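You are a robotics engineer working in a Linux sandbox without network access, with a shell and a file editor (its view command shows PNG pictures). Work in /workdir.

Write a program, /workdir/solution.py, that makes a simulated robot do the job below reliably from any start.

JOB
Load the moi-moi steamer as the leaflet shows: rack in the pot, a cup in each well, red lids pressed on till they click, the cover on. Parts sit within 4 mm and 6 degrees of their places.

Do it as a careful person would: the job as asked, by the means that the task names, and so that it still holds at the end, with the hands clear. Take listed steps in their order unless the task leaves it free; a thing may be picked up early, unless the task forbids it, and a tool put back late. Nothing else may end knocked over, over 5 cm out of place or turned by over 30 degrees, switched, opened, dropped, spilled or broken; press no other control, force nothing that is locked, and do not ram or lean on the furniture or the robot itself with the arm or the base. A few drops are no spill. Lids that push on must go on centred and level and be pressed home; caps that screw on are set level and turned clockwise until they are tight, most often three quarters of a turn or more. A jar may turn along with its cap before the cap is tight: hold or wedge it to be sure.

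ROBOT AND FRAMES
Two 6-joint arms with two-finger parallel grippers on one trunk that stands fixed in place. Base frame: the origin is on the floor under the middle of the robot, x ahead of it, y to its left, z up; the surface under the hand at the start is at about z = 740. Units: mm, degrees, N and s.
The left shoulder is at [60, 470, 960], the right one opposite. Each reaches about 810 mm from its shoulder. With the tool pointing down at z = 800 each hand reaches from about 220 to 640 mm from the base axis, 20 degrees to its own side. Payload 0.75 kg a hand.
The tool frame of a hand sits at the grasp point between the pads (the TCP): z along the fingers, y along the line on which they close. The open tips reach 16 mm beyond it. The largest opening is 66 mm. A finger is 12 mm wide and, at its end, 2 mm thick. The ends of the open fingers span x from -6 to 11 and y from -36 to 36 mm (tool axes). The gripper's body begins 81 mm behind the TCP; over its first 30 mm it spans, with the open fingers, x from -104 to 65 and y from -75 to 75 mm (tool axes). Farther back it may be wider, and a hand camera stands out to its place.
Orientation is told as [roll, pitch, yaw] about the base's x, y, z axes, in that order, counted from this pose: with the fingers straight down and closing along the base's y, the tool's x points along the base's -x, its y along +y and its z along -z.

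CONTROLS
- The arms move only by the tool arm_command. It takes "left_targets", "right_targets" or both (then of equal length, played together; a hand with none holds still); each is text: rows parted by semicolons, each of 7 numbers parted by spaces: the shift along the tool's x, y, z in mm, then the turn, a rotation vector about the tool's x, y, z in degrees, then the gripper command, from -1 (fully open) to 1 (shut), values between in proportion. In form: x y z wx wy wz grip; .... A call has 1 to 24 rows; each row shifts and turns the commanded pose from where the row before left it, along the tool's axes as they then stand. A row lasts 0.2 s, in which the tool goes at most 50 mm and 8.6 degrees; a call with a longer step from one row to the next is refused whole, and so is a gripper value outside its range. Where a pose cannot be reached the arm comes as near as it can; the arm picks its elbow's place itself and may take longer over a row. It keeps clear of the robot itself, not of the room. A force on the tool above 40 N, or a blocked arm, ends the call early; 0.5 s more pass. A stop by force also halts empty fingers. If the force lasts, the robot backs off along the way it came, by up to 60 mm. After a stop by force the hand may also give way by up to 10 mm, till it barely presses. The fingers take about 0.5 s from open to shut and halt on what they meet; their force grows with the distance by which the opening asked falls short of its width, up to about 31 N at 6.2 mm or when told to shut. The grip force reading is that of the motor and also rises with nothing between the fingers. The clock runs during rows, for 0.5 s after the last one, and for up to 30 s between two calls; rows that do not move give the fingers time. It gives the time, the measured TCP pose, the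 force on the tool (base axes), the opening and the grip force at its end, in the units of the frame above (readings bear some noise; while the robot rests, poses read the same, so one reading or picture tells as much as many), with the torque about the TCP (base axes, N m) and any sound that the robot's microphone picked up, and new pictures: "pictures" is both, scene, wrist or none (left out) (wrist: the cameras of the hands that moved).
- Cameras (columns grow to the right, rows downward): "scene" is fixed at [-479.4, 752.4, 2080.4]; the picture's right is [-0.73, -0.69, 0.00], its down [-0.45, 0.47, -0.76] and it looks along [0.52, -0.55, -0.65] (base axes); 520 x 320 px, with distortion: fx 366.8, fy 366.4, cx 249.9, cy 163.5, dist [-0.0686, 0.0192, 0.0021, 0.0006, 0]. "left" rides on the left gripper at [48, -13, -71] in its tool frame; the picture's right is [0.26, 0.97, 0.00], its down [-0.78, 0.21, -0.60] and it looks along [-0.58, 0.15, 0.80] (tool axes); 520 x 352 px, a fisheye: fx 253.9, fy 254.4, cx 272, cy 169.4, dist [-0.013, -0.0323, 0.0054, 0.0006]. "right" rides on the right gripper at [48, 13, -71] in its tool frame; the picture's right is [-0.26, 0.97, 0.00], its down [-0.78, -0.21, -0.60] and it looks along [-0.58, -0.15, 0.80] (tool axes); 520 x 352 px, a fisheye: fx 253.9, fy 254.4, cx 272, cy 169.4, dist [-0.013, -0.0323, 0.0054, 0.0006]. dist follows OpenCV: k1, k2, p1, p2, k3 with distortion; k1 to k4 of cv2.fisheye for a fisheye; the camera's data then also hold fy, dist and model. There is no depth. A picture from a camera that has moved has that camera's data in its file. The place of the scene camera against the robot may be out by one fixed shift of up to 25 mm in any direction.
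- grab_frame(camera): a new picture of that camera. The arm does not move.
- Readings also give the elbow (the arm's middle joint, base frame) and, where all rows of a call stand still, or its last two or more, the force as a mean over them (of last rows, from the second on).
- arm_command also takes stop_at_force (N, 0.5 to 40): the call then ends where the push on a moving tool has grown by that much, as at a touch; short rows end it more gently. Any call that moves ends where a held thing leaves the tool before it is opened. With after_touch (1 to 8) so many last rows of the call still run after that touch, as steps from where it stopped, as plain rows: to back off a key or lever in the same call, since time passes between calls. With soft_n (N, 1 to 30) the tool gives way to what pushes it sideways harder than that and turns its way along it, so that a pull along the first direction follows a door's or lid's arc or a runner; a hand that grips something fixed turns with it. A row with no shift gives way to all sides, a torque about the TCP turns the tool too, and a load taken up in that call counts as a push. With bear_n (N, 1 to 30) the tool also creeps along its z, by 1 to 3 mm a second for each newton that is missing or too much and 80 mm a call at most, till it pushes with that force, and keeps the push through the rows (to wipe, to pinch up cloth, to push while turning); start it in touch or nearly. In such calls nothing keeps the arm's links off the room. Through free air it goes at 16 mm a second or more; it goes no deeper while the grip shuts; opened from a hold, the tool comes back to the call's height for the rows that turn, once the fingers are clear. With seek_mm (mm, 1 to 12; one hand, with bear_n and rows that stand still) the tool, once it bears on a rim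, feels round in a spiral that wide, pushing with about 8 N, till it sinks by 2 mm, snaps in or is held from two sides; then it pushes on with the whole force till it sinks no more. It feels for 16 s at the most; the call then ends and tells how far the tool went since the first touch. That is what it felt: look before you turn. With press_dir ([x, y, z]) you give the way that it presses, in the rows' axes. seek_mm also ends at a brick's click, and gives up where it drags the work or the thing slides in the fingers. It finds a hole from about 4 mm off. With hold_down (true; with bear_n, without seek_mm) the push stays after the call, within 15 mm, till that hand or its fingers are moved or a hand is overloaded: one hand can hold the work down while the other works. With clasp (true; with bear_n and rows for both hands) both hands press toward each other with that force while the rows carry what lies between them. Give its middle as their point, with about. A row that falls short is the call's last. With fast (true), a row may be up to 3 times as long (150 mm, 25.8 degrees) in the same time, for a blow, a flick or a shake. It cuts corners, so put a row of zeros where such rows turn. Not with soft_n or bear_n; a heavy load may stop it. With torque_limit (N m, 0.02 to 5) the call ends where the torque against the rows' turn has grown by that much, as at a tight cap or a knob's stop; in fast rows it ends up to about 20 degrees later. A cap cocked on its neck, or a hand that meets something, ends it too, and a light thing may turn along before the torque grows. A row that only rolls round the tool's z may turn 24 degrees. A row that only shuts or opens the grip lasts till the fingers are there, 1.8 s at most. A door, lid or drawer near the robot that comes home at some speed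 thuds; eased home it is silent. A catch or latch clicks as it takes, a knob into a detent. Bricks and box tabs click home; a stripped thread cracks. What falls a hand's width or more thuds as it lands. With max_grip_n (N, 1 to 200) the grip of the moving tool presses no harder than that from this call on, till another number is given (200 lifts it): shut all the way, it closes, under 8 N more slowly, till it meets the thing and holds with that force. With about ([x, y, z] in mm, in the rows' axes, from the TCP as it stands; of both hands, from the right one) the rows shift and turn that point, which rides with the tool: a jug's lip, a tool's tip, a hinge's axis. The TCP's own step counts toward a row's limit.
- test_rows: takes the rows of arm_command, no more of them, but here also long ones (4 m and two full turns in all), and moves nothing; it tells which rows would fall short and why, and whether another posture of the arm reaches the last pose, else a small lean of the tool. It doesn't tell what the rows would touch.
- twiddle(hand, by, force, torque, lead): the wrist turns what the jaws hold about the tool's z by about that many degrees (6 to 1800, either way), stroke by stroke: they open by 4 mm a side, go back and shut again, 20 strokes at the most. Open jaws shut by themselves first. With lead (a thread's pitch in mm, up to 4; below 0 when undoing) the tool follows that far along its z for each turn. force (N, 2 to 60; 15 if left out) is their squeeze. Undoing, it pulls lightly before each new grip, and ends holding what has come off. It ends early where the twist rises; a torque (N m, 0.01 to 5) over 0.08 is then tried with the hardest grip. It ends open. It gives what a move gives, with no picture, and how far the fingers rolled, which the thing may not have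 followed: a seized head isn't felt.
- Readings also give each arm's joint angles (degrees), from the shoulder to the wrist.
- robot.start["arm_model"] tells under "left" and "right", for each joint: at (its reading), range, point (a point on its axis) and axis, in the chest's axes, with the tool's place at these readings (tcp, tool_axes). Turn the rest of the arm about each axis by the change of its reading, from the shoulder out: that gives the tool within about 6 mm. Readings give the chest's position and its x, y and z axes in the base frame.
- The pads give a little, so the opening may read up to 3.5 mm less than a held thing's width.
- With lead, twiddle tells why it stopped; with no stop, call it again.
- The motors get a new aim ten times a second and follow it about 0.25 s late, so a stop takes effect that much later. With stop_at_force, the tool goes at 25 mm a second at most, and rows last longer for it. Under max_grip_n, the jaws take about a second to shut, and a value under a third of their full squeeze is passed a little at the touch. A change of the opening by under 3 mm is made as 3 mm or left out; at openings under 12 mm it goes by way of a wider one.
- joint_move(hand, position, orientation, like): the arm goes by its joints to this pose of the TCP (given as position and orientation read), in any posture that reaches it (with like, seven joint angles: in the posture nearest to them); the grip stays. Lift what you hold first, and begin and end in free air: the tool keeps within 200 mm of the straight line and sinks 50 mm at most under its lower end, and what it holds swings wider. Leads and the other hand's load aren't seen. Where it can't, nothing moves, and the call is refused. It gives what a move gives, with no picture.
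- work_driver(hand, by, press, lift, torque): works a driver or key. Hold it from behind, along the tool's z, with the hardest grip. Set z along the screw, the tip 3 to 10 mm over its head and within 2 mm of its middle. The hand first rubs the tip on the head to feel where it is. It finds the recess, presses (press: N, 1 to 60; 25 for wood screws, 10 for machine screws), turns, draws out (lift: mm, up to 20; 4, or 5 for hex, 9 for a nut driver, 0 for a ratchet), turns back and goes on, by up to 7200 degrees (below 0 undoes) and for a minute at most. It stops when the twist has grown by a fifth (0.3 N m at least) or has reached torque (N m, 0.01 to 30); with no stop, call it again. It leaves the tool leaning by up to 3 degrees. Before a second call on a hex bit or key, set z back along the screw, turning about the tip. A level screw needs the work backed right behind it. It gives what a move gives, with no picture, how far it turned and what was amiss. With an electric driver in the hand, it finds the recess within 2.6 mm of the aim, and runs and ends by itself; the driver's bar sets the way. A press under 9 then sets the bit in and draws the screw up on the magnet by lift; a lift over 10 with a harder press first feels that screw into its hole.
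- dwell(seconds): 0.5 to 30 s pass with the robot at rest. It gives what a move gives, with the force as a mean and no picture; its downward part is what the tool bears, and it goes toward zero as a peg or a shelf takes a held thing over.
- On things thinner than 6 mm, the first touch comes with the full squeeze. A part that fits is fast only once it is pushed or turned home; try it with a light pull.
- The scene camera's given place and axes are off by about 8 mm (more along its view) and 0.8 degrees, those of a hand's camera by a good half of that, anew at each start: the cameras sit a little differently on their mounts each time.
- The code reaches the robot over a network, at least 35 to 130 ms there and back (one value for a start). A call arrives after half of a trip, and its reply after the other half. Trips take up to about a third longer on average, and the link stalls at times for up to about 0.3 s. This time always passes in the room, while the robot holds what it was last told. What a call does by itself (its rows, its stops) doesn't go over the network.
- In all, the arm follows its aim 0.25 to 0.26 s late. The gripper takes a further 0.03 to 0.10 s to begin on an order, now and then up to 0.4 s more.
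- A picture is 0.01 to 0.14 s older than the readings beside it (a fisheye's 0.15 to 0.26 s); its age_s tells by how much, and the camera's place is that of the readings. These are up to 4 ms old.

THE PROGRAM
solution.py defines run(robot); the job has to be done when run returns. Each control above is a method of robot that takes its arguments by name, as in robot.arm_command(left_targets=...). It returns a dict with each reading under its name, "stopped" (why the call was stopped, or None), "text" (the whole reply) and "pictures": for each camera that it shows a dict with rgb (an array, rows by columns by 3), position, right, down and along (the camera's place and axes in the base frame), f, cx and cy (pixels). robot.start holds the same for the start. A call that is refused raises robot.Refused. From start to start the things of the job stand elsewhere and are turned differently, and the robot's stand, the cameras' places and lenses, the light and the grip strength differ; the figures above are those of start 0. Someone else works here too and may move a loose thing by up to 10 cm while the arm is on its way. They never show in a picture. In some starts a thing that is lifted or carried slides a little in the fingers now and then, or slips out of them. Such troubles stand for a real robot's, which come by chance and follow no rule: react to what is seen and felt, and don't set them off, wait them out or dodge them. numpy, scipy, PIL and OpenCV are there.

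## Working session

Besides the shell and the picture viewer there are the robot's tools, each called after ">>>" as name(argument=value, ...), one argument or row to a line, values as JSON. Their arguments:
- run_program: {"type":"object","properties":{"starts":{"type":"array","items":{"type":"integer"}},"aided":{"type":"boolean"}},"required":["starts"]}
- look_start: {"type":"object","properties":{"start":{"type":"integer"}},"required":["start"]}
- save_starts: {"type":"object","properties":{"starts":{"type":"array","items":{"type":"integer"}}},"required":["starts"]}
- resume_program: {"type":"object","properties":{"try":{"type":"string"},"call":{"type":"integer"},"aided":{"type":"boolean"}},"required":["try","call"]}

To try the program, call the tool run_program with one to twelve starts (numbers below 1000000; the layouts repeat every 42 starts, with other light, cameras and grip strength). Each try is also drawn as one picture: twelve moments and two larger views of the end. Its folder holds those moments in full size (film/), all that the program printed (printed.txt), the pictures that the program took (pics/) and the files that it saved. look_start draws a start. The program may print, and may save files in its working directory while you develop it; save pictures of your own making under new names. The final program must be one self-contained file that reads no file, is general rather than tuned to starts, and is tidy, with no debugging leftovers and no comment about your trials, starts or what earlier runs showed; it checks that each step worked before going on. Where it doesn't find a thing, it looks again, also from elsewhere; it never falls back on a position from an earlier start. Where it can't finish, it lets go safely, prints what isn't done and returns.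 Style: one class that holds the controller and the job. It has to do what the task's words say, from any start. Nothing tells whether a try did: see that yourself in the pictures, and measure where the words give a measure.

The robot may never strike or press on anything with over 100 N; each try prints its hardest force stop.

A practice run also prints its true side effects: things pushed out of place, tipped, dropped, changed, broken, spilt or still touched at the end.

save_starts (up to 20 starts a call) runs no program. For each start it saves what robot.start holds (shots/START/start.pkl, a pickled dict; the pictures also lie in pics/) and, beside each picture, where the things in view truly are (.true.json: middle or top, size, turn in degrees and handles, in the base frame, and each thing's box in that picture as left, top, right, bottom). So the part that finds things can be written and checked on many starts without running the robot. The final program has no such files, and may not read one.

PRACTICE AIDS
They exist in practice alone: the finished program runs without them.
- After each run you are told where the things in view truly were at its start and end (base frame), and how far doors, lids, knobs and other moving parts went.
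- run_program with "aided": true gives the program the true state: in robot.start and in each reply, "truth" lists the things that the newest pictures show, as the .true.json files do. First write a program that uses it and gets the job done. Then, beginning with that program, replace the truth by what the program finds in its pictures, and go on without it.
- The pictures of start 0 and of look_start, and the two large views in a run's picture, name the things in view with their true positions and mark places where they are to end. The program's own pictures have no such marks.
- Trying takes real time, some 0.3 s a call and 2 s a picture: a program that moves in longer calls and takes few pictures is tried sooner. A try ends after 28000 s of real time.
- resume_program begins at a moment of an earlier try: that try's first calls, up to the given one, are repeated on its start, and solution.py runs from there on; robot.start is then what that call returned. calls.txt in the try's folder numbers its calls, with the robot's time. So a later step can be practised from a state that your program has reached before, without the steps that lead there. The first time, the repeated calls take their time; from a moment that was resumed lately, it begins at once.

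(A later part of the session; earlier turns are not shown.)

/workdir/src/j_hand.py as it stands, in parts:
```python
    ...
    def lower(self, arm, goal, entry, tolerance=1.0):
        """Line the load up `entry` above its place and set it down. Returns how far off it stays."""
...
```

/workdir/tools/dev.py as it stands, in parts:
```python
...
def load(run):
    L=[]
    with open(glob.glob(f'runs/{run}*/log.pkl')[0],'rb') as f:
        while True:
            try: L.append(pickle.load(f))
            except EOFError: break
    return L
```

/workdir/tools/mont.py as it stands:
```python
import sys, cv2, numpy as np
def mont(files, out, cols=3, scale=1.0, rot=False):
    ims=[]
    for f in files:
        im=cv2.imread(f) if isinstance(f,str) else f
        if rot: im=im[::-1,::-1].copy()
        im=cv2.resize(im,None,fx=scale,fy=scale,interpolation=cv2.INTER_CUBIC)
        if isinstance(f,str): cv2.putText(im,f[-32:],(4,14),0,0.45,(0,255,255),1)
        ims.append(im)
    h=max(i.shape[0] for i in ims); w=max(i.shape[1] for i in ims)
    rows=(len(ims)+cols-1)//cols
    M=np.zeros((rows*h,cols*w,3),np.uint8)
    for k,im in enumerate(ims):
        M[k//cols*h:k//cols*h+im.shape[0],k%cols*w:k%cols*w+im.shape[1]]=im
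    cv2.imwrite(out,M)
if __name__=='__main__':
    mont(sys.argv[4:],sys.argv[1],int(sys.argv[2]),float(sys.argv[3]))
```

```bash
cd /workdir; cat src/i_look.py src/j_hand.py src/k_job.py src/z_run.py; cat tools/devtail.py tools/build.sh tools/replay.py tools/dev.py
```

```text
    # ------------------------------------------------------------------ taking stock

    def all_of(self, kind):
        return [part for part in self.parts if part.kind == kind]

    def the(self, kind):
        for part in self.all_of(kind):
            return part
        raise Setback(f"the {kind} was not found")

    def look_from(self, arm, p, R):
        self.travel(arm, p, R, picture=True)
        return self.fresh_view(arm)

    def survey(self, first):
        """Look the table over with both hands and find what stands on it."""
        views = []
        for arm in self.arms:
            own = [self.look_from(arm, np.array([x, y * arm.side, z], float), aim(yaw * arm.side, lean))
                   for x, y, z, yaw, lean in SURVEY]
            if first:
                self.gather_small(own, 15.0)
            views += own
        self.parts = self.gather_small(views, 3.0)
        self.parts += self.find_large(views, ["pot", "rack", "cover"])
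        self.table = sum(self.from_above(view, view.colour["table"], TABLE_Z) for view in views) > 0.9
        self.table &= GRID[..., 0] > 140
        for part in self.parts:
            self.table |= off_line(GRID, part.p, part.p) < PARTS[part.kind].radius + 12

    def sight(self, view, part, doubt=4.0):
        """Fit a known part in a picture, or None."""
        if any(other.seat is part and other.kind in ("lid", "cover") for other in self.parts):
            return None
        if part.kind == "rack" and part.yaw is not None:
            return self.refit(view, "rack", part.p, doubt, turn(2, part.yaw), holes=True)
        return self.refit(view, part.kind, part.p, doubt)

    def look(self, arm):
        """Take in the newest picture and calibrate on the known parts that it shows."""
        view = self.fresh_view(arm)
        for part in self.parts:
            fit = self.sight(view, part)
            if fit:
                self.add_sighting(view, part, fit)
        self.calibrate(1)
        self.update_pose(view)
        return view

    def rack_turn(self, view, p):
        """The rack's fit near p, with its x axis toward one of the wells."""
        fit = self.lock_holes(view, p, 6)
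        if not fit or fit.share < 0.12:
            raise Setback("the rack is not where it was")
        fit.R = max((fit.R @ turn(2, yaw) for yaw in range(0, 360, 60)),
                    key=lambda R: self.well_contrast(view, fit.p, R))
        return fit

    def views_of(self, place):
        """Both hands' pictures of a place, from above."""
        views = []
        for arm in self.arms:
            yaw = bearing(place - arm.shoulder)
            self.travel(arm, np.r_[(place - 70 * radial(yaw))[:2], TABLE_Z + 240], aim(yaw, -8), picture=True)
            views.append(self.look(arm))
        return views

    def find_pot(self, near):
        """Find the pot anew."""
        self.parts = [part for part in self.parts if part.kind != "pot"]
        views = self.views_of(near)
        self.parts += self.find_large(views, ["pot"])
        pot = self.the("pot")
        for view in views:
            self.update_pose(view)
        pot.yaw = self.handle_bearing(views, pot)
        print("pot", pot.p, pot.yaw)

    # ------------------------------------------------------------------ handling

    def aim_at(self, arm, part, doubt):
        """The fit of the part that the hand is about to take."""
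        view = self.look(arm)
        fit = self.rack_turn(view, part.p) if part.kind == "rack" else self.sight(view, part, doubt)
        if not fit:
            raise Setback(f"a {part.kind} is not where it was")
        print("  aim", fit.p - part.p, round(fit.share, 2), round(tilt_of(fit.R), 1), len(view.shot.sightings))
        return fit

    def pick(self, arm, part, R):
        """Take a part with the tool's axes at R and lift it."""
        kind, shape = part.kind, PARTS[part.kind]
        self.travel(arm, self.grip_place(kind, part.p, R) + 75 * UP, R, picture=True)
        fit = self.aim_at(arm, part, 6.0)
        if self.move(arm, self.grip_place(kind, fit.p, R) + 30 * UP, R, picture=True):
            raise Setback("the hand met something")
        fit = self.aim_at(arm, part, 4.0)
        self.line_up(arm, self.grip_point(kind), fit.p + (shape.hold - shape.level) * UP, 1.3)
        tool = self.tool_pose(arm)
        width = self.set_opening(arm, 0.0)
        print("  grip", tool.p + tool.R @ self.grip_point(kind) - fit.p - (shape.hold - shape.level) * UP, width, self.reply[arm.hand + "_gripper_force"])
        self.parts.remove(part)
        if abs(width - shape.width) > 6:
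            raise Setback(f"the fingers missed a {kind}")
        arm.load = Record(kind=kind, p=(fit.p - tool.p) @ tool.R * [1, 0, 1],
                          R=tool.R.T @ turn(2, bearing(fit.R[:, 0])))
        self.move(arm, tool.p + 30 * UP, tool.R, step=12.0, picture=True)
        self.check_load(self.look(arm))

    def check_load(self, view):
        """Find how the load sits in the fingers."""
        load, tool = view.arm.load, view.tool
        if abs(view.width - PARTS[load.kind].width) > 8:
            view.arm.load = None
            raise Setback(f"a {load.kind} slipped from the fingers")
        p, R = tool.p + tool.R @ load.p, tool.R @ load.R
        fit = self.refit(view, load.kind, p, 2.5, R, leeway=3.0, holes=load.kind == "rack")
        if fit:
            print("  load", (fit.p - p) @ tool.R, angle_of(fit.R @ R.T), round(fit.share, 2), round(fit.agree, 2), fit.doubt[:5], view.width)
            load.p, load.R = (fit.p - tool.p) @ tool.R, tool.R.T @ fit.R
        else:
            print("  load not fitted", view.width)
        return fit

    @staticmethod
    def upright(arm, yaw):
        """Tool axes that hold the load upright, with the camera looking toward `yaw`."""
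        axes = arm.load.R.T
        return turn(2, yaw + 90 - bearing(axes[:, 1])) @ axes

    def hover(self, arm, p, yaw):
        """Bring the load to p, near by, and look."""
        R = self.upright(arm, yaw)
        if self.move(arm, p - R @ arm.load.p, R, step=20.0, picture=True):
            raise Setback("the load met something")
        view = self.look(arm)
        self.check_load(view)
        return view

    def carry(self, arm, p, yaw):
        """Carry the load over everything to p, and look."""
        R = self.upright(arm, yaw)
        self.travel(arm, p - R @ arm.load.p, R, picture=True)
        view = self.look(arm)
        self.check_load(view)
        return view

    def lower(self, arm, goal, entry, tolerance=1.0):
        """Line the load up `entry` above its place and set it down. Returns how far off it stays."""
        point = arm.load.p
        self.line_up(arm, point, goal + entry * UP, tolerance)
        free = self.reply[arm.hand + "_ft_force"][2]
        miss = self.place_of(arm, point) - goal
        for _ in range(int(entry / 5) + 5):
            if miss[2] > 7:
                stopped = self.glide(arm, point, goal + max(miss[2] - 9, 3) * UP)
            else:
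                stopped = self.sink(arm, min(miss[2], 3.0))
            before, miss = miss, self.place_of(arm, point) - goal
            print("   down", miss, self.reply[arm.hand + "_ft_force"])
            borne = self.reply[arm.hand + "_ft_force"][2] - free
            if stopped or miss[2] < 1.0 or borne > (4.0 if before[2] - miss[2] < 1 else 7.0):
                break
        return miss

    def let_go(self, arm):
        """Open, rise, and return the picture from there."""
        self.set_opening(arm, WIDEST)
        arm.load = None
        tool = self.tool_pose(arm)
        self.move(arm, tool.p + 60 * UP, tool.R, step=15.0, picture=True)
        return self.look(arm)

    def note(self, view, kind, p, seat=None, yaw=None):
        """Put a part that was just set down at p on the map."""
        part = self.new_part(kind, p, p[2] - PARTS[kind].level, yaw, seat)
        fit = self.sight(view, part)
        if not fit:
            raise Setback(f"a {kind} does not stand where it was set down")
        print("  noted", fit.p - self.as_seen(view, p), round(fit.share, 2), round(tilt_of(fit.R), 1))
        self.parts.append(part)
        self.add_sighting(view, part, fit)
        self.calibrate(1)
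        return part

    def set_down(self, arm, spot, yaw):
        kind = arm.load.kind
        view = self.carry(arm, spot + 35 * UP, yaw)
        self.lower(arm, self.as_seen(view, spot), 6.0, 3.0)
        p = np.r_[self.place_of(arm, arm.load.p)[:2], spot[2]]
        return self.note(self.let_go(arm), kind, p)

    def set_aside(self, part, way):
        """Move a part to a free spot within easy reach."""
        for spot in self.free_spots(part.kind, part.p, way, but=part):
            plan = self.plan(part, spot, LEANS)
            if plan:
                print("aside", part.kind, part.p, spot, plan.arm.hand, plan.lean, plan.take, plan.put)
                self.pick(plan.arm, part, aim(plan.take, plan.lean))
                return self.set_down(plan.arm, spot, plan.put)
        raise Setback(f"a {part.kind} cannot be moved to a free spot")

    def drag_pot(self, goal):
        """Hook the shut fingers inside the pot's wall and draw it toward the goal."""
        pot = self.the("pot")
        way = radial(bearing(goal - pot.p))
        tip = np.array([3.0, 0.0, 16.0])
        hooks = []
        for arm, lean, yaw, depth in product(self.arms, LEANS, ALL_YAWS, (35, 28, 22)):
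            R, first = aim(yaw, lean), pot.p + 68 * way - depth * UP
            if abs(wrap(yaw - bearing(-way))) > 90 or not self.reaches(arm, first + 40 * UP - R @ tip, R):
                continue
            gap = self.clearance(first - R @ tip, R, 0.0, [pot])
            end = np.r_[goal[:2], first[2]] + (68 + gap) * way
            if gap > 7 and self.reaches(arm, end + 25 * way - R @ tip, R, 6.0):
                cost = abs(wrap(yaw - bearing(-way))) / 5 + lean - depth + apart(arm.shoulder, first) / 20
                hooks.append(Record(cost=cost, arm=arm, R=R, first=first, end=end))
        hook = next((hook for hook in sorted(hooks, key=lambda hook: hook.cost)
                     if self.spares_body(hook.arm, hook.end + 20 * way - hook.R @ tip, hook.R)), None)
        if not hook:
            raise Setback("the pot is out of reach")
        arm, R, first = hook.arm, hook.R, hook.first
        print("drag", arm.hand, pot.p, goal, hook.end, 180 - tilt_of(R), bearing(R[:, 1]) - 90)
        self.travel(arm, first + 85 * UP - R @ tip, R, picture=True)
        place = first + self.aim_at(arm, pot, 6.0).p - pot.p
        self.set_opening(arm, 0.0)
        self.parts.remove(pot)
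        lead = np.zeros(3)
        while not self.move(arm, place + lead - R @ tip, R, step=12.0, still=0):
            tool = self.tool_pose(arm)
            behind = place - tool.p - tool.R @ tip
            lead += 0.5 * behind
            left = (hook.end - place + behind) @ way
            print("   ", behind, lead, self.reply[arm.hand + "_ft_force"])
            if left < 4 or np.linalg.norm(lead) > 60:
                break
            place += (hook.end - place) * min(25 / (apart(place, hook.end) + 1e-9), 1)
        tool = self.tool_pose(arm)
        self.move(arm, tool.p - 10 * way, R, step=15.0, still=0)
        self.move(arm, tool.p - 10 * way + 60 * UP, R, step=15.0, still=0)
        self.set_opening(arm, WIDEST)
        self.find_pot(goal)

    # ------------------------------------------------------------------ the job

    def bring_pot(self):
        for _ in range(5):
            if apart(self.the("pot").p, STATION) < 20:
                return
            way = self.pot_way()
            for part in self.in_the_way(way):
                self.set_aside(part, way)
            self.drag_pot(way[1])
        raise Setback("the pot does not come nearer")

    def fetch(self, kind, goal, yaws):
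        """Take a loose part of this kind in a grip that suits the goal. Returns the plan."""
        loose = [part for part in self.all_of(kind) if not part.seat]
        if not loose:
            raise Setback(f"a {kind} was not found")
        part = min(loose, key=lambda part: apart(part.p, goal))
        plan = self.plan(part, goal, (15, 22), yaws)
        if not plan:
            part = self.set_aside(part, [STATION, STATION])
            plan = self.plan(part, goal, (15, 22), yaws)
        if not plan:
            raise Setback(f"a {kind} cannot be brought to its place")
        print("fetch", kind, part.p, goal, plan.arm.hand, plan.lean, plan.take, plan.put)
        self.pick(plan.arm, part, aim(plan.take, plan.lean))
        return plan

    def load_rack(self):
        pot = self.the("pot")
        rise = (POT_FLOOR + PARTS["rack"].level - PARTS["pot"].level) * UP
        plan = self.fetch("rack", pot.p + rise, ALL_YAWS)
        arm = plan.arm
        held = bearing(self.upright(arm, 0.0) @ arm.load.R[:, 0])
        yaws = pot.yaw + 90 - held + 72 * np.arange(5)
        best = self.best_yaw(arm, "rack", pot.p + rise, plan.lean, yaws, 30.0, self.parts)
        if not best:
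            raise Setback("the rack cannot be turned to suit the pot")
        view = self.carry(arm, pot.p + 50 * UP, best[1])
        print("  pot seen", self.as_seen(view, pot.p) - pot.p, [s.part.kind for s in view.shot.sightings])
        goal = self.as_seen(view, pot.p + rise)
        self.lower(arm, goal, 108.0)
        self.note(self.let_go(arm), "rack", pot.p + rise, pot, best[1] + held)

    def load_cup(self, toward):
        rack = self.the("rack")
        offset = WELL_ORBIT * radial(toward) + PARTS["cup"].level * UP
        plan = self.fetch("cup", rack.p + offset, toward + np.arange(-12.0, 13.0, 4.0))
        self.carry(plan.arm, rack.p + offset + 95 * UP, plan.put)
        view = self.hover(plan.arm, rack.p + offset + 45 * UP, plan.put)
        print("  well seen", self.as_seen(view, rack.p + offset) - rack.p - offset, [s.part.kind for s in view.shot.sightings])
        self.lower(plan.arm, self.as_seen(view, rack.p + offset), WELL_DEPTH + 5, 0.9)
        self.note(self.let_go(plan.arm), "cup", rack.p + offset, rack)

    def load_lid(self, cup):
        toward = bearing(cup.p - self.the("rack").p)
        plan = self.fetch("lid", cup.p + 2 * UP, toward + np.arange(-12.0, 13.0, 4.0))
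        arm = plan.arm
        self.carry(arm, cup.p + 85 * UP, plan.put)
        view = self.hover(arm, cup.p + 45 * UP, plan.put)
        print("  cup seen", self.as_seen(view, cup.p) - cup.p, [s.part.kind for s in view.shot.sightings])
        goal = self.as_seen(view, cup.p + 2 * UP)
        self.lower(arm, goal, 15.0, 0.7)
        for force in (8, 15, 22, 30):
            down = -UP @ self.chain(arm, arm.command).R
            self.send(arm, [], still=8, bear_n=force, press_dir=down.tolist())
            print("   press", force, self.place_of(arm, arm.load.p) - goal, self.reply[arm.hand + "_ft_force"], self.reply["text"][:200].replace("\n", " "))
            if "click" in self.reply["text"]:
                break
        arm.command = self.read_joints(arm)
        self.note(self.let_go(arm), "lid", cup.p + 2 * UP, cup)

    def load_cover(self):
        pot = self.the("pot")
        plan = self.fetch("cover", pot.p + 2 * UP, ALL_YAWS)
        view = self.carry(plan.arm, pot.p + 50 * UP, plan.put)
        self.lower(plan.arm, self.as_seen(view, pot.p + 2 * UP), 16.0)
        self.note(self.let_go(plan.arm), "cover", pot.p + 2 * UP, pot)

    def work(self):
        for arm in self.arms:
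            print(self.calibrate_mount(self.make_view(arm, self.robot.start["pictures"][arm.hand])))
        self.survey(True)
        print([(p.kind, p.p[:2].round()) for p in self.parts])
        self.bring_pot()
        self.load_rack()
        for k in range(5):
            self.load_cup(self.the("rack").yaw + 72 * k)
        for cup in self.all_of("cup"):
            self.load_lid(cup)
        self.load_cover()
        for arm in self.arms:
            self.park(arm)


def run(robot):
    try:
        Steamer(robot).work()
    except Setback as trouble:
        print("SETBACK", trouble)


class _Rec:
    def __init__(s, robot):
        import pickle
        s._r = robot; s.start = robot.start; s.Refused = robot.Refused; s._f = open('log.pkl', 'wb'); s._p = pickle
        s._n = 0; s._dump('start', {}, robot.start)
    def _dump(s, name, kw, rep):
        s._p.dump(dict(name=name, kw=kw, rep=rep, n=s._n), s._f); s._f.flush()
    def __getattr__(s, name):
        f = getattr(s._r, name)
        def g(**kw):
            rep = f(**kw); s._n += 1; s._dump(name, kw, rep); return rep
        return g
_run = run
def run(robot):
    np.set_printoptions(suppress=True, linewidth=170, precision=2)
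    _run(_Rec(robot))
#!/bin/bash
cd /workdir; cat src/[a-y]_*.py ${1:-src/z_run.py} tools/devtail.py > solution.py; python3 -m py_compile solution.py && wc -l solution.py
"""Replay a logged run through the current source (replies are taken from the log whatever is commanded)."""
exec(open('tools/dev.py').read())
class End(Exception): pass
class Replay:
    class Refused(Exception): pass
    def __init__(s,run): s.L=load(run); s.start=s.L[0]['rep']; s.n=0; s.diverged=None
    def __getattr__(s,name):
        def g(**kw):
            s.n+=1
            if s.n>=len(s.L): raise End()
            e=s.L[s.n]
            if s.diverged is None and (e['name']!=name or set(e['kw'])!=set(kw)): s.diverged=s.n; print('DIVERGED at',s.n)
            return e['rep']
        return g
import sys,pickle,glob,json,time,numpy as np,cv2
sys.path.insert(0,'tools')
src=''.join(open(f).read() for f in sorted(glob.glob('src/[a-y]_*.py')))
open('/tmp/src_all.py','w').write(src)
exec(compile(src,'/tmp/src_all.py','exec'))
from mont import mont
np.set_printoptions(suppress=True,linewidth=170,precision=2)
NAMES={'steamer pot':'pot','steamer rack':'rack','moi-moi cup':'cup','steamer cover':'cover','red cup lid':'lid'}
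def bare(start):
    s=Steamer.__new__(Steamer); s.reply=start; s.arms=[s.make_arm(h) for h in HANDS]; s.shots=[]; s.parts=[]; return s
def start(n): return pickle.load(open(f'shots/{n}/start.pkl','rb'))
def truth(n): return json.load(open(glob.glob(f'shots/{n}/pics/*scene*.true.json')[0]))['things']
def draw(v,fits=(),scale=2,gamma=.8):
    im=(255*(v.rgb/255)**gamma).astype(np.uint8)[...,::-1]; im=cv2.resize(im,None,fx=scale,fy=scale,interpolation=cv2.INTER_CUBIC)
    for c in cv2.findContours(v.clear,cv2.RETR_LIST,cv2.CHAIN_APPROX_NONE)[0]: cv2.polylines(im,[(c*scale).astype(np.int32)],True,(0,255,255),1)
    for f in fits:
        for u in f.raw[1]: cv2.circle(im,tuple(((u+.5)*scale-.5).round().astype(int)),1,(0,255,0),-1)
    return im
def views_of(n,path,skip=0):
    s=bare(start(n)); V=[]
    for a in s.arms:
        v=s.make_view(a,s.reply['pictures'][a.hand]); s.calibrate_mount(v)
        V.append(s.make_view(a,s.reply['pictures'][a.hand])); V[-1].truth=truth(n)
    L=[e for e in pickle.load(open(path,'rb')) if e['rep'].get('pictures')][skip:]
    for e in L:
        s.reply=e['rep']
        for a in s.arms:
            if a.hand in e['rep']['pictures']:
                v=s.make_view(a,e['rep']['pictures'][a.hand]); v.truth=e['rep'].get('truth'); V.append(v)
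    return s,V
def load(run):
    L=[]
    with open(glob.glob(f'runs/{run}*/log.pkl')[0],'rb') as f:
        while True:
            try: L.append(pickle.load(f))
            except EOFError: break
    return L
```

View /workdir/start0/pics/000_scene.png

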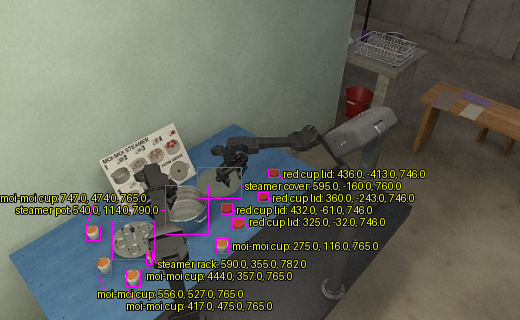

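```bash
cd /workdir; ls runs/021_start0; grep -v "miss" runs/021_start0/printed.txt | tail -90 | cut -c1-330
```

```text
calls.txt
film
film.png
log.pkl
pics
printed.txt
solution.py
   down [0.02 0.7  0.58] [-1.3, 0.9, 0.9]
  noted [0.64 0.88 0.06] 0.94 0.5
fetch cup [556.91 528.   789.78] [268.05  17.3  811.89] left 15 10.0 538.0
  aim [-0.03  0.11 -0.5 ] 0.94 0.2 2
  aim [ 0.   -0.07 -0.33] 0.95 0.5 2
  grip [-0.79  0.7  -0.37] 53.1 30.9
  load [-0.58 -0.21  0.17] [ 0.09  0.14 -0.  ] 0.92 1.0 [0.46 0.14 0.44 0.22 0.3 ] 53.1
  load [ 0.28  0.08 -0.38] [-0.08  0.16  0.  ] 0.92 1.0 [0.4  0.14 0.38 0.19 0.27] 53.1
  load [-0.14  0.12  0.21] [0.05 0.14 0.  ] 0.9 0.98 [0.4  0.15 0.39 0.2  0.28] 53.1
  well seen [-0.61  1.16  0.17] ['rack']
   down [-1.27 -0.02  7.59] [-4.6, 9.9, -0.2]
   down [-0.45  0.18  4.05] [-3.1, 5.2, 1.0]
   down [ 0.15 -0.85  2.23] [-0.2, -1.7, 1.7]
   down [-0.06 -0.56  1.41] [-4.2, 6.1, 2.7]
   down [-0.06 -0.56  1.41] [-1.8, 3.1, 5.2]
  noted [ 0.3   1.83 -0.  ] 0.92 0.4
aside cup [747.84 476.42 789.77] [588. 476. 790.] left 28 0.0 0.0
  aim [-0.04 -0.31 -1.38] 0.92 0.6 1
  aim [ 0.6  -0.22 -1.73] 0.97 0.6 1
  grip [1.06 0.59 0.9 ] 52.8 31.2
  load [ 0.28 -0.07 -0.29] [-0.05  0.75 -0.  ] 0.94 1.0 [0.75 0.12 0.4  0.18 0.27] 52.8
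  load [-0.2   0.08  0.49] [-0.06 -0.32  0.  ] 0.92 0.98 [0.8  0.14 0.43 0.2  0.29] 52.8
   down [-0.23  1.    2.35] [-2.6, 1.7, 1.5]
   down [-0.23  0.85  0.57] [0.3, -0.1, 2.3]
  noted [ 1.12  0.43 -1.14] 0.98 0.4
fetch cup [588.19 477.17 789.95] [300.68 -49.95 811.87] left 15 0.0 602.0
  aim [ 0.45 -0.04 -0.25] 0.92 0.5 1
  aim [ 0.33  0.08 -0.33] 0.97 0.6 1
  grip [0.06 0.72 0.24] 52.8 31.4
  load [-0.    0.14  0.47] [-0.18  0.22  0.  ] 0.92 1.0 [0.41 0.09 0.39 0.2  0.28] 52.8
  load [-0.04 -0.02 -0.23] [ 0.13 -0.01  0.  ] 0.92 1.0 [0.42 0.09 0.39 0.19 0.29] 52.8
  load [-0.03  0.17 -0.02] [0.17 0.18 0.  ] 0.9 0.98 [0.43 0.1  0.4  0.2  0.3 ] 52.8
  well seen [-0.81  1.24  0.03] ['lid', 'cover', 'rack', 'cup']
   down [ 0.64 -0.06 11.07] [-2.1, 2.5, 1.4]
   down [ 1.1  -0.41  3.93] [-0.5, 1.8, 2.3]
   down [0.47 0.31 1.81] [-3.2, 6.6, 2.8]
   down [0.46 0.25 1.72] [-1.1, 6.2, 3.2]
   down [0.38 0.13 1.67] [-2.6, 5.6, 4.4]
   down [0.37 0.01 1.69] [-2.5, 6.3, 6.5]
  noted [ 0.47  1.08 -0.05] 0.94 0.5
fetch lid [ 414.71 -165.22  752.19] [373.95 -37.56 813.02] right 15 90.0 -33.74467335464217
  aim [-0.53  0.01  0.03] 0.68 0.2 4
  aim [-0.29  0.21 -0.47] 0.89 0.3 1
  grip [0.67 0.41 1.33] 54.9 30.7
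  load [-0.04 -0.48 -0.74] [-0.08  0.22 -0.  ] 0.79 1.0 [0.1  0.15 0.25 0.42 0.32] 54.9
  load [0.18 0.05 0.33] [-0.43  0.28  0.  ] 0.67 1.0 [0.11 0.16 0.26 0.52 0.33] 54.9
  load [-0.04  0.45 -0.14] [0.03 0.52 0.  ] 0.67 1.0 [0.11 0.16 0.26 0.51 0.34] 54.9
  cup seen [-1.   -0.54 -0.9 ] ['lid', 'cover', 'rack', 'cup', 'cup']
   down [-0.84 -0.55  4.7 ] [-0.5, -1.7, 1.8]
   down [-0.7  -0.55  3.63] [-2.7, -4.2, 4.2]
   down [-0.62 -0.7   3.13] [-4.0, -7.4, 6.1]
   down [-0.56 -0.85  3.02] [-2.6, -4.5, 7.4]
   press 8 [-0.3  -0.56  2.93] [-2.1, -4.6, 10.4] time_s: 520.7 left_position: [332.2, 498.4, 998.7] left_orientation: [-2.3, 0.4, 2.0] left_ft_force: [1.4, -0.3, -0.7] left_mean force: [2.05, 0.08, -0.21] left_moment: [-0.06, -0.03, -0.07] left_grip
   press 15 [0.65 0.62 2.42] [-4.1, -6.9, 16.8] time_s: 522.8 left_position: [332.1, 498.4, 998.7] left_orientation: [-2.3, 0.4, 2.0] left_ft_force: [1.9, 0.4, 0.4] left_mean force: [1.92, 0.07, 0.1] left_moment: [-0.03, 0.01, -0.03] left_grip_widt
   press 22 [1.71 1.29 1.93] [-5.3, -8.2, 22.9] time_s: 525.0 left_position: [332.1, 498.5, 998.8] left_orientation: [-2.3, 0.4, 2.1] left_ft_force: [2.0, -0.1, 0.3] left_mean force: [1.72, 0.17, -0.13] left_moment: [-0.02, -0.03, -0.05] left_grip_
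   press 30 [3.83 3.13 1.47] [-8.9, -12.9, 33.9] time_s: 527.1 left_position: [332.1, 498.4, 998.7] left_orientation: [-2.3, 0.4, 2.1] left_ft_force: [2.4, -1.3, 0.2] left_mean force: [1.36, 0.23, -0.25] left_moment: [-0.03, 0.02, -0.06] left_grip_w
  noted [-2.48 -2.8   2.06] 0.81 1.4
fetch lid [ 279.37 -190.22  752.05] [386.23  35.92 814.46] right 15 50.0 38.91145916712402
  aim [ 0.18  0.1  -0.14] 0.69 0.2 6
  aim [ 0.07  0.06 -0.39] 0.79 0.3 3
  grip [0.41 0.35 0.25] 54.9 31.1
  load [-0.13  0.26 -0.3 ] [-0.06 -0.06  0.  ] 0.78 1.0 [0.14 0.11 0.25 0.4  0.34] 54.9
  load [0.2  0.16 0.19] [-0.2  -0.24  0.01] 0.65 1.0 [0.16 0.12 0.26 0.44 0.41] 54.9
  load [ 0.13  0.03 -0.01] [ 0.07 -0.07 -0.  ] 0.62 0.98 [0.16 0.12 0.27 0.47 0.45] 54.9
  cup seen [-1.43  1.3   0.96] ['cup', 'cup', 'lid']
   down [ 1.6   2.02 10.26] [0.8, 1.8, 2.9]
   down [ 0.1  -1.03  1.04] [-6.4, -9.9, 1.4]
   down [ 0.22 -0.99  1.05] [-3.8, -5.8, 3.2]
   down [ 0.36 -0.72  1.  ] [-3.4, -5.1, 3.9]
   press 8 [1.99 1.62 0.53] [-1.8, -1.6, 10.9] time_s: 571.3 left_position: [331.6, 498.9, 999.1] left_orientation: [-2.3, 0.3, 2.3] left_ft_force: [0.5, 0.3, 0.1] left_mean force: [0.31, 0.14, 0.12] left_moment: [0.01, 0.03, 0.02] left_grip_width
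   press 15 [3.55 3.68 0.08] [-6.3, -9.9, 17.1] time_s: 573.4 left_position: [331.4, 499.0, 999.2] left_orientation: [-2.3, 0.3, 2.3] left_ft_force: [1.3, 0.7, -0.7] left_mean force: [0.6, 0.2, -0.09] left_moment: [0.02, -0.01, 0.0] left_grip_width
   press 22 [ 5.11  5.36 -1.04] [-6.9, -12.3, 22.5] time_s: 575.6 left_position: [331.4, 499.0, 999.2] left_orientation: [-2.3, 0.3, 2.3] left_ft_force: [0.7, 1.0, -0.4] left_mean force: [0.43, -0.01, -0.13] left_moment: [0.0, 0.01, -0.05] left_grip_wi
   press 30 [ 7.94  8.72 -1.36] [-11.4, -18.6, 32.4] time_s: 577.7 left_position: [331.4, 499.0, 999.2] left_orientation: [-2.3, 0.3, 2.3] left_ft_force: [1.0, 0.4, 0.0] left_mean force: [0.56, -0.04, -0.17] left_moment: [-0.02, 0.0, -0.05] left_grip_wi
  noted [0.6  3.91 0.09] 0.54 0.2
fetch lid [ 363.26 -244.43  752.2 ] [320.3   72.68 813.06] right 15 40.0 86.14733414552202
  aim [-0.2   0.04 -0.05] 0.69 0.1 3
  aim [ 0.    0.07 -0.39] 0.94 0.3 2
  grip [ 0.1  -0.16  0.34] 54.9 31.5
  load [-0.23  0.19 -0.45] [-0.23  0.23 -0.  ] 0.78 1.0 [0.15 0.1  0.26 0.38 0.36] 54.9
  load [0.17 0.18 0.08] [ 0.25 -0.08 -0.01] 0.64 1.0 [0.16 0.11 0.26 0.4  0.45] 54.9
  load [ 0.05  0.09 -0.64] [-1.06  0.06  0.  ] 0.58 1.0 [0.18 0.13 0.29 0.48 0.5 ] 54.9
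  cup seen [-0.81  1.12  0.42] ['cup', 'lid']
   down [ 0.51  0.67 10.35] [-4.9, -10.0, 3.9]
   down [0.02 3.49 9.56] [-3.9, -6.9, 7.7]
   press 8 [0.46 3.76 2.5 ] [-1.1, -2.4, 9.5] time_s: 620.2 left_position: [331.4, 499.2, 999.4] left_orientation: [-2.3, 0.3, 2.3] left_ft_force: [0.1, -0.7, -0.9] left_mean force: [0.27, -0.02, -0.01] left_moment: [-0.05, 0.02, -0.01] left_grip
   press 15 [1.73 6.04 2.17] [-3.3, -8.4, 15.6] time_s: 622.4 left_position: [331.4, 499.2, 999.4] left_orientation: [-2.3, 0.3, 2.3] left_ft_force: [0.6, 0.4, -0.5] left_mean force: [0.31, 0.09, 0.0] left_moment: [-0.01, -0.01, -0.04] left_grip_wi
   press 22 [2.65 7.03 1.31] [-2.8, -8.5, 22.9] time_s: 624.5 left_position: [331.3, 499.2, 999.4] left_orientation: [-2.3, 0.3, 2.3] left_ft_force: [-0.3, 0.0, -0.5] left_mean force: [0.25, -0.02, -0.06] left_moment: [0.03, -0.02, -0.01] left_grip
   press 30 [ 5.06 13.21  0.56] [-10.7, -22.1, 31.0] time_s: 626.7 left_position: [331.3, 499.2, 999.4] left_orientation: [-2.3, 0.3, 2.3] left_ft_force: [-0.1, -0.5, -0.4] left_mean force: [-0.16, -0.19, 0.05] left_moment: [-0.02, 0.02, 0.01] left_grip
STOPPED stopped in row 1 (right hand): the force on the tool passed its limit at 40 N (the readings are from after the stop); the commanded pose is now the measured one []
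SETBACK a lid does not stand where it was set down
```

```bash
cd /workdir; cat > tools/t19.py <<'E'
exec(open('tools/dev.py').read())
L=load(sys.argv[1])
import re
keys=set()
for e in L:
    keys|=set(e['rep'])
print(keys)
std=re.compile(r'^(time_s|left_|right_|chest)')
for e in L:
    ex=[l for l in e['rep'].get('text','').split('\n') if not std.match(l) and 'picture' not in l.lower() and l.strip()]
    if ex and e['name']!='test_rows': print(e['n'],e['name'],{k:v for k,v in e['kw'].items() if 'targets' not in k},[x[:200] for x in ex])
E
python3 tools/t19.py 021_start0 | tail -40
```

```text
432 arm_command {'bear_n': 15, 'press_dir': [0.18645948459486095, -0.036192862917231255, 0.9817957716747784]} ["right joints allow a turn about the tool's z of: [150.0, -190.0]"]
433 arm_command {'bear_n': 22, 'press_dir': [0.18645948459486095, -0.036192862917231255, 0.9817957716747784]} ["right joints allow a turn about the tool's z of: [150.0, -190.0]", 'heard: snap']
434 arm_command {'bear_n': 30, 'press_dir': [0.18645948459486095, -0.036192862917231255, 0.9817957716747784]} ["right joints allow a turn about the tool's z of: [150.0, -190.0]"]
435 arm_command {} ["right joints allow a turn about the tool's z of: [150.0, -190.0]"]
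436 arm_command {'pictures': 'wrist'} ["right joints allow a turn about the tool's z of: [150.0, -190.0]"]
437 arm_command {} ["right joints allow a turn about the tool's z of: [150.0, -190.0]"]
438 arm_command {} ["right joints allow a turn about the tool's z of: [180.0, -170.0]"]
439 arm_command {'pictures': 'wrist'} ["right joints allow a turn about the tool's z of: [180.0, -170.0]"]
440 arm_command {'pictures': 'wrist'} ["right joints allow a turn about the tool's z of: [180.0, -170.0]"]
441 arm_command {} ["right joints allow a turn about the tool's z of: [180.0, -170.0]"]
442 arm_command {} ["right joints allow a turn about the tool's z of: [180.0, -170.0]"]
443 arm_command {} ["right joints allow a turn about the tool's z of: [180.0, -170.0]"]
444 arm_command {} ["right joints allow a turn about the tool's z of: [180.0, -170.0]"]
445 arm_command {} ["right joints allow a turn about the tool's z of: [180.0, -170.0]"]
446 arm_command {'pictures': 'wrist'} ["right joints allow a turn about the tool's z of: [180.0, -170.0]"]
447 arm_command {} ["right joints allow a turn about the tool's z of: [180.0, -170.0]"]
448 arm_command {'pictures': 'wrist'} ["right joints allow a turn about the tool's z of: [200.0, -140.0]"]
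449 arm_command {'pictures': 'wrist'} ["right joints allow a turn about the tool's z of: [200.0, -140.0]"]
450 arm_command {} ["right joints allow a turn about the tool's z of: [200.0, -140.0]"]
451 arm_command {} ["right joints allow a turn about the tool's z of: [200.0, -140.0]"]
452 arm_command {} ["right joints allow a turn about the tool's z of: [200.0, -140.0]"]
453 arm_command {} ["right joints allow a turn about the tool's z of: [200.0, -140.0]"]
454 arm_command {} ["right joints allow a turn about the tool's z of: [200.0, -150.0]"]
455 arm_command {} ["right joints allow a turn about the tool's z of: [200.0, -150.0]"]
456 arm_command {} ["right joints allow a turn about the tool's z of: [200.0, -150.0]"]
457 arm_command {} ["right joints allow a turn about the tool's z of: [200.0, -150.0]"]
458 arm_command {} ["right joints allow a turn about the tool's z of: [200.0, -150.0]"]
459 arm_command {} ["right joints allow a turn about the tool's z of: [200.0, -140.0]"]
460 arm_command {} ["right joints allow a turn about the tool's z of: [200.0, -140.0]"]
461 arm_command {} ["right joints allow a turn about the tool's z of: [200.0, -140.0]"]
462 arm_command {} ["right joints allow a turn about the tool's z of: [200.0, -140.0]"]
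463 arm_command {} ["right joints allow a turn about the tool's z of: [200.0, -140.0]"]
464 arm_command {} ["right joints allow a turn about the tool's z of: [200.0, -140.0]"]
465 arm_command {} ["right joints allow a turn about the tool's z of: [200.0, -140.0]"]
466 arm_command {'bear_n': 8, 'press_dir': [0.227777472243552, -0.0623375219994998, 0.9717157282298665]} ["right joints allow a turn about the tool's z of: [200.0, -140.0]"]
467 arm_command {'bear_n': 15, 'press_dir': [0.227777472243552, -0.0623375219994998, 0.9717157282298665]} ["right joints allow a turn about the tool's z of: [200.0, -140.0]"]
468 arm_command {'bear_n': 22, 'press_dir': [0.227777472243552, -0.0623375219994998, 0.9717157282298665]} ["right joints allow a turn about the tool's z of: [200.0, -140.0]", 'heard: snap']
469 arm_command {'bear_n': 30, 'press_dir': [0.227777472243552, -0.0623375219994998, 0.9717157282298665]} ["right joints allow a turn about the tool's z of: [200.0, -140.0]"]
470 arm_command {} ["right joints allow a turn about the tool's z of: [200.0, -140.0]", 'stops so far: 1, the hardest at 40 N', 'stopped in row 1 (right hand): the force on the tool passed its limit at 40 N (the readings are from after the stop); the commanded pose is now the measured one']
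471 arm_command {'pictures': 'wrist'} ["right joints allow a turn about the tool's z of: [200.0, -150.0]", 'stops so far: 1, the hardest at 40 N']
```

View /workdir/runs/021_start0/film.png

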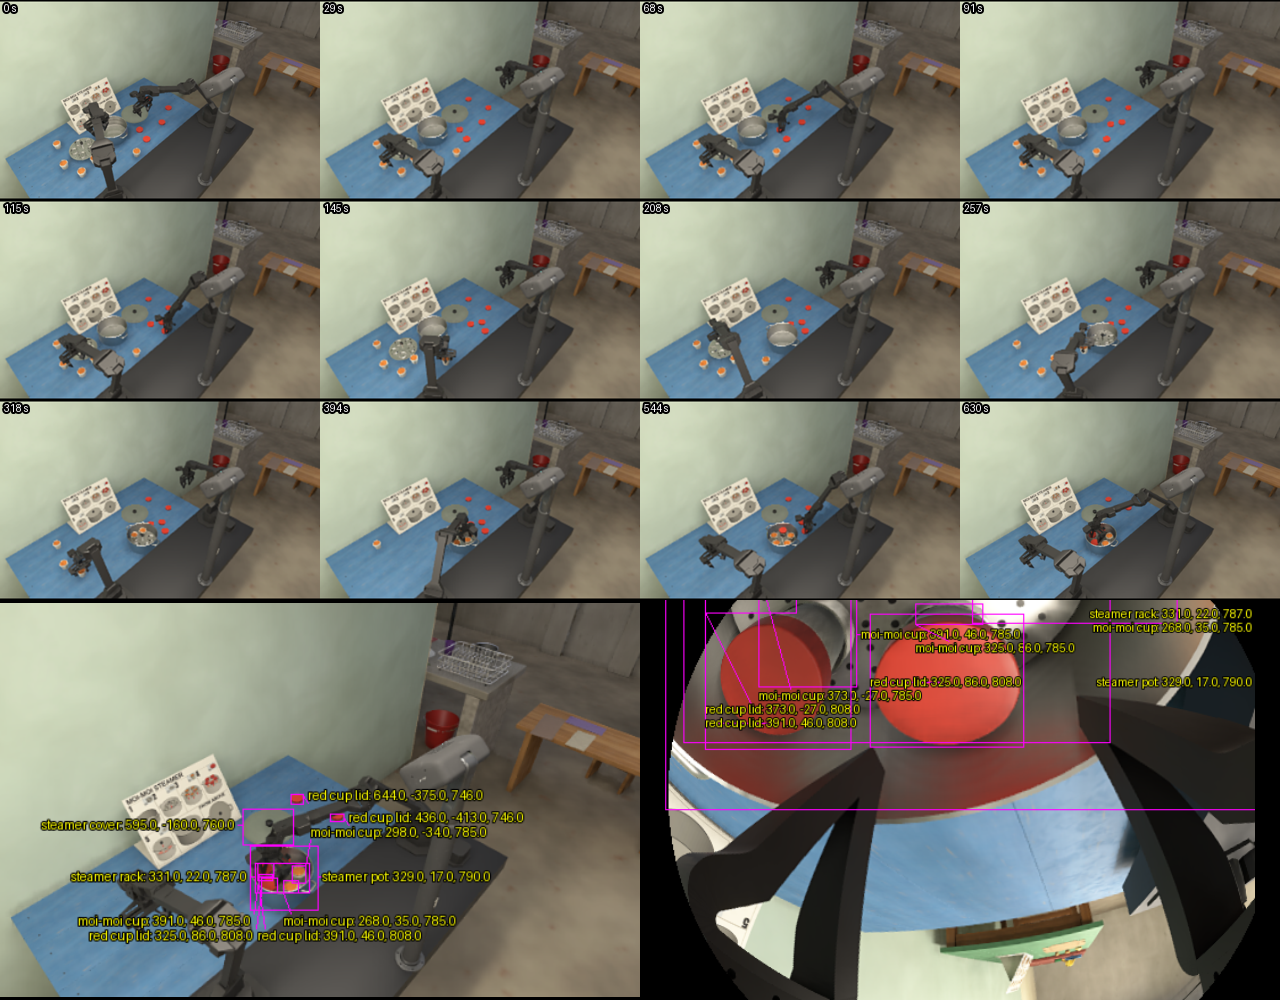

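```bash
cd /workdir; for r in runs/0*; do [ -f $r/log.pkl ] && python3 - $r <<'E'
import pickle,sys
L=[]
with open(sys.argv[1]+'/log.pkl','rb') as f:
    while True:
        try: L.append(pickle.load(f))
        except EOFError: break
if len(L)==1 and isinstance(L[0],list): L=L[0]
for e in L:
    h=[l for l in e['rep'].get('text','').split('\n') if 'heard' in l]
    if h: print(sys.argv[1],e.get('n'),{k:v for k,v in e['kw'].items() if 'targets' not in k and k!='press_dir'},h,[ (k,v) for k,v in e['rep'].items() if 'hear' in k or 'sound' in k])
E
done 2>&1 | tail -30; python3 - <<'E'
import os; os.chdir('/workdir')
exec(open('tools/dev.py').read())
L=load('021_start0')
print(L[433]['rep']['text']); print(L[433]['rep'].keys())
print(L[471]['rep']['truth'])
E
```

```text
runs/021_start0 395 {'bear_n': 22} ['heard: snap'] [('heard', 'snap')]
runs/021_start0 433 {'bear_n': 22} ['heard: snap'] [('heard', 'snap')]
runs/021_start0 468 {'bear_n': 22} ['heard: snap'] [('heard', 'snap')]
time_s: 575.6
left_position: [331.4, 499.0, 999.2]
left_orientation: [-2.3, 0.3, 2.3]
left_ft_force: [0.7, 1.0, -0.4]
left_mean force: [0.43, -0.01, -0.13]
left_moment: [0.0, 0.01, -0.05]
left_grip_width: 66.0
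left_gripper_force: 0.0
left_joint angles: [-7.7, -14.5, 0.0, 117.4, 2.3, 77.7, -6.0]
left_elbow: [42.9, 468.0, 1264.9]
right_position: [390.4, 37.7, 820.4]
right_orientation: [2.6, -13.8, 37.3]
right_ft_force: [-6.9, -12.3, 22.5]
right_mean force: [-6.5, -9.85, 20.9]
right_moment: [-0.53, 0.14, 0.08]
right_grip_width: 54.9
right_gripper_force: 30.8
right_joint angles: [57.7, 51.1, 0.0, 55.8, -2.7, 59.2, 21.1]
right_elbow: [204.9, -240.9, 1101.9]
right joints allow a turn about the tool's z of: [150.0, -190.0]
chest position: [-0.5, -0.3, 960.1]
chest axes: [[1.0, 0.0, 0.0004], [0.0, 1.0, 0.0002], [-0.0004, -0.0002, 1.0]]
heard: snap
dict_keys(['stopped', 'text', 'time_s', 'left_position', 'left_orientation', 'left_ft_force', 'left_mean force', 'left_moment', 'left_grip_width', 'left_gripper_force', 'left_joint angles', 'left_elbow', 'right_position', 'right_orientation', 'right_ft_force', 'right_mean force', 'right_moment', 'right_grip_width', 'right_gripper_force', 'right_joint angles', 'right_elbow', "right joints allow a turn about the tool's z of", 'chest position', 'chest axes', 'heard', 'truth', 'pictures'])
[{'name': 'steamer pot', 'centre': [329.0, 17.0, 790.0], 'size': [289.0, 224.0, 100.0], 'yaw': 7.0, 'tilt': 0, 'foot_top_z': [740.0, 840.0]}, {'name': 'steamer rack', 'centre': [331.0, 22.0, 787.0], 'size': [204.0, 204.0, 84.0], 'yaw': -139.0, 'tilt': 0, 'foot_top_z': [745.0, 829.0]}, {'name': 'moi-moi cup', 'centre': [373.0, -27.0, 785.0], 'size': [54.0, 54.0, 50.0], 'yaw': -110.0, 'tilt': 0, 'foot_top_z': [760.0, 810.0]}, {'name': 'moi-moi cup', 'centre': [268.0, 35.0, 785.0], 'size': [54.0, 54.0, 50.0], 'yaw': 24.0, 'tilt': 0, 'foot_top_z': [760.0, 810.0]}, {'name': 'moi-moi cup', 'centre': [391.0, 46.0, 785.0], 'size': [54.0, 54.0, 50.0], 'yaw': 134.0, 'tilt':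 0, 'foot_top_z': [760.0, 810.0]}, {'name': 'moi-moi cup', 'centre': [298.0, -34.0, 785.0], 'size': [54.0, 54.0, 50.0], 'yaw': -46.0, 'tilt': 0, 'foot_top_z': [760.0, 810.0]}, {'name': 'moi-moi cup', 'centre': [325.0, 86.0, 785.0], 'size': [54.0, 54.0, 50.0], 'yaw': -9.0, 'tilt': 0, 'foot_top_z': [760.0, 810.0]}, {'name': 'steamer cover', 'centre': [595.0, -160.0, 760.0], 'size': [230.0, 230.0, 41.0], 'yaw': -90.0, 'tilt': 0, 'foot_top_z': [740.0, 781.0]}, {'name': 'red cup lid', 'centre': [373.0, -27.0, 808.0], 'size': [56.0, 56.0, 12.0], 'yaw': 132.0, 'tilt': 0, 'foot_top_z': [802.0, 814.0]}, {'name': 'red cup lid', 'centre': [391.0, 46.0, 808.0], 'size': [56.0, 56.0, 12.0], 'yaw': 100.0, 'tilt': 0, 'foot_top_z': [802.0, 814.0]}, {'name': 'red cup lid', 'centre': [325.0, 86.0, 808.0], 'size': [56.0, 56.0, 12.0], 'yaw': -68.0, 'tilt': 0, 'foot_top_z': [802.0, 814.0]}, {'name': 'red cup lid', 'centre': [644.0, -375.0, 746.0], 'size': [56.0, 56.0, 12.0], 'yaw': 33.0, 'tilt': 0, 'foot_top_z': [740.0, 752.0]}, {'name': 'red cup lid', 'centre': [436.0, -413.0, 746.0], 'size': [56.0, 56.0, 12.0], 'yaw': 103.0, 'tilt': 0, 'foot_top_z': [740.0, 752.0]}]
```

```bash
cd /workdir; ls pics view; cat start0/pics/000_scene.true.json 2>/dev/null | head -50; ls start0 start0/pics; ls runs/021_start0/pics | head -20; ls runs/021_start0/pics | wc -l
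```

```text
pics:

view:
a.png
b.png
start0:
pics

start0/pics:
000_left.json
000_left.png
000_right.json
000_right.png
000_scene.json
000_scene.png
000_left.json
000_left.png
000_right.json
000_right.png
000_scene.json
000_scene.png
002_left.json
002_left.png
004_left.json
004_left.png
005_left.json
005_left.png
006_left.json
006_left.png
008_left.json
008_left.png
009_left.json
009_left.png
011_left.json
011_left.png
186
```

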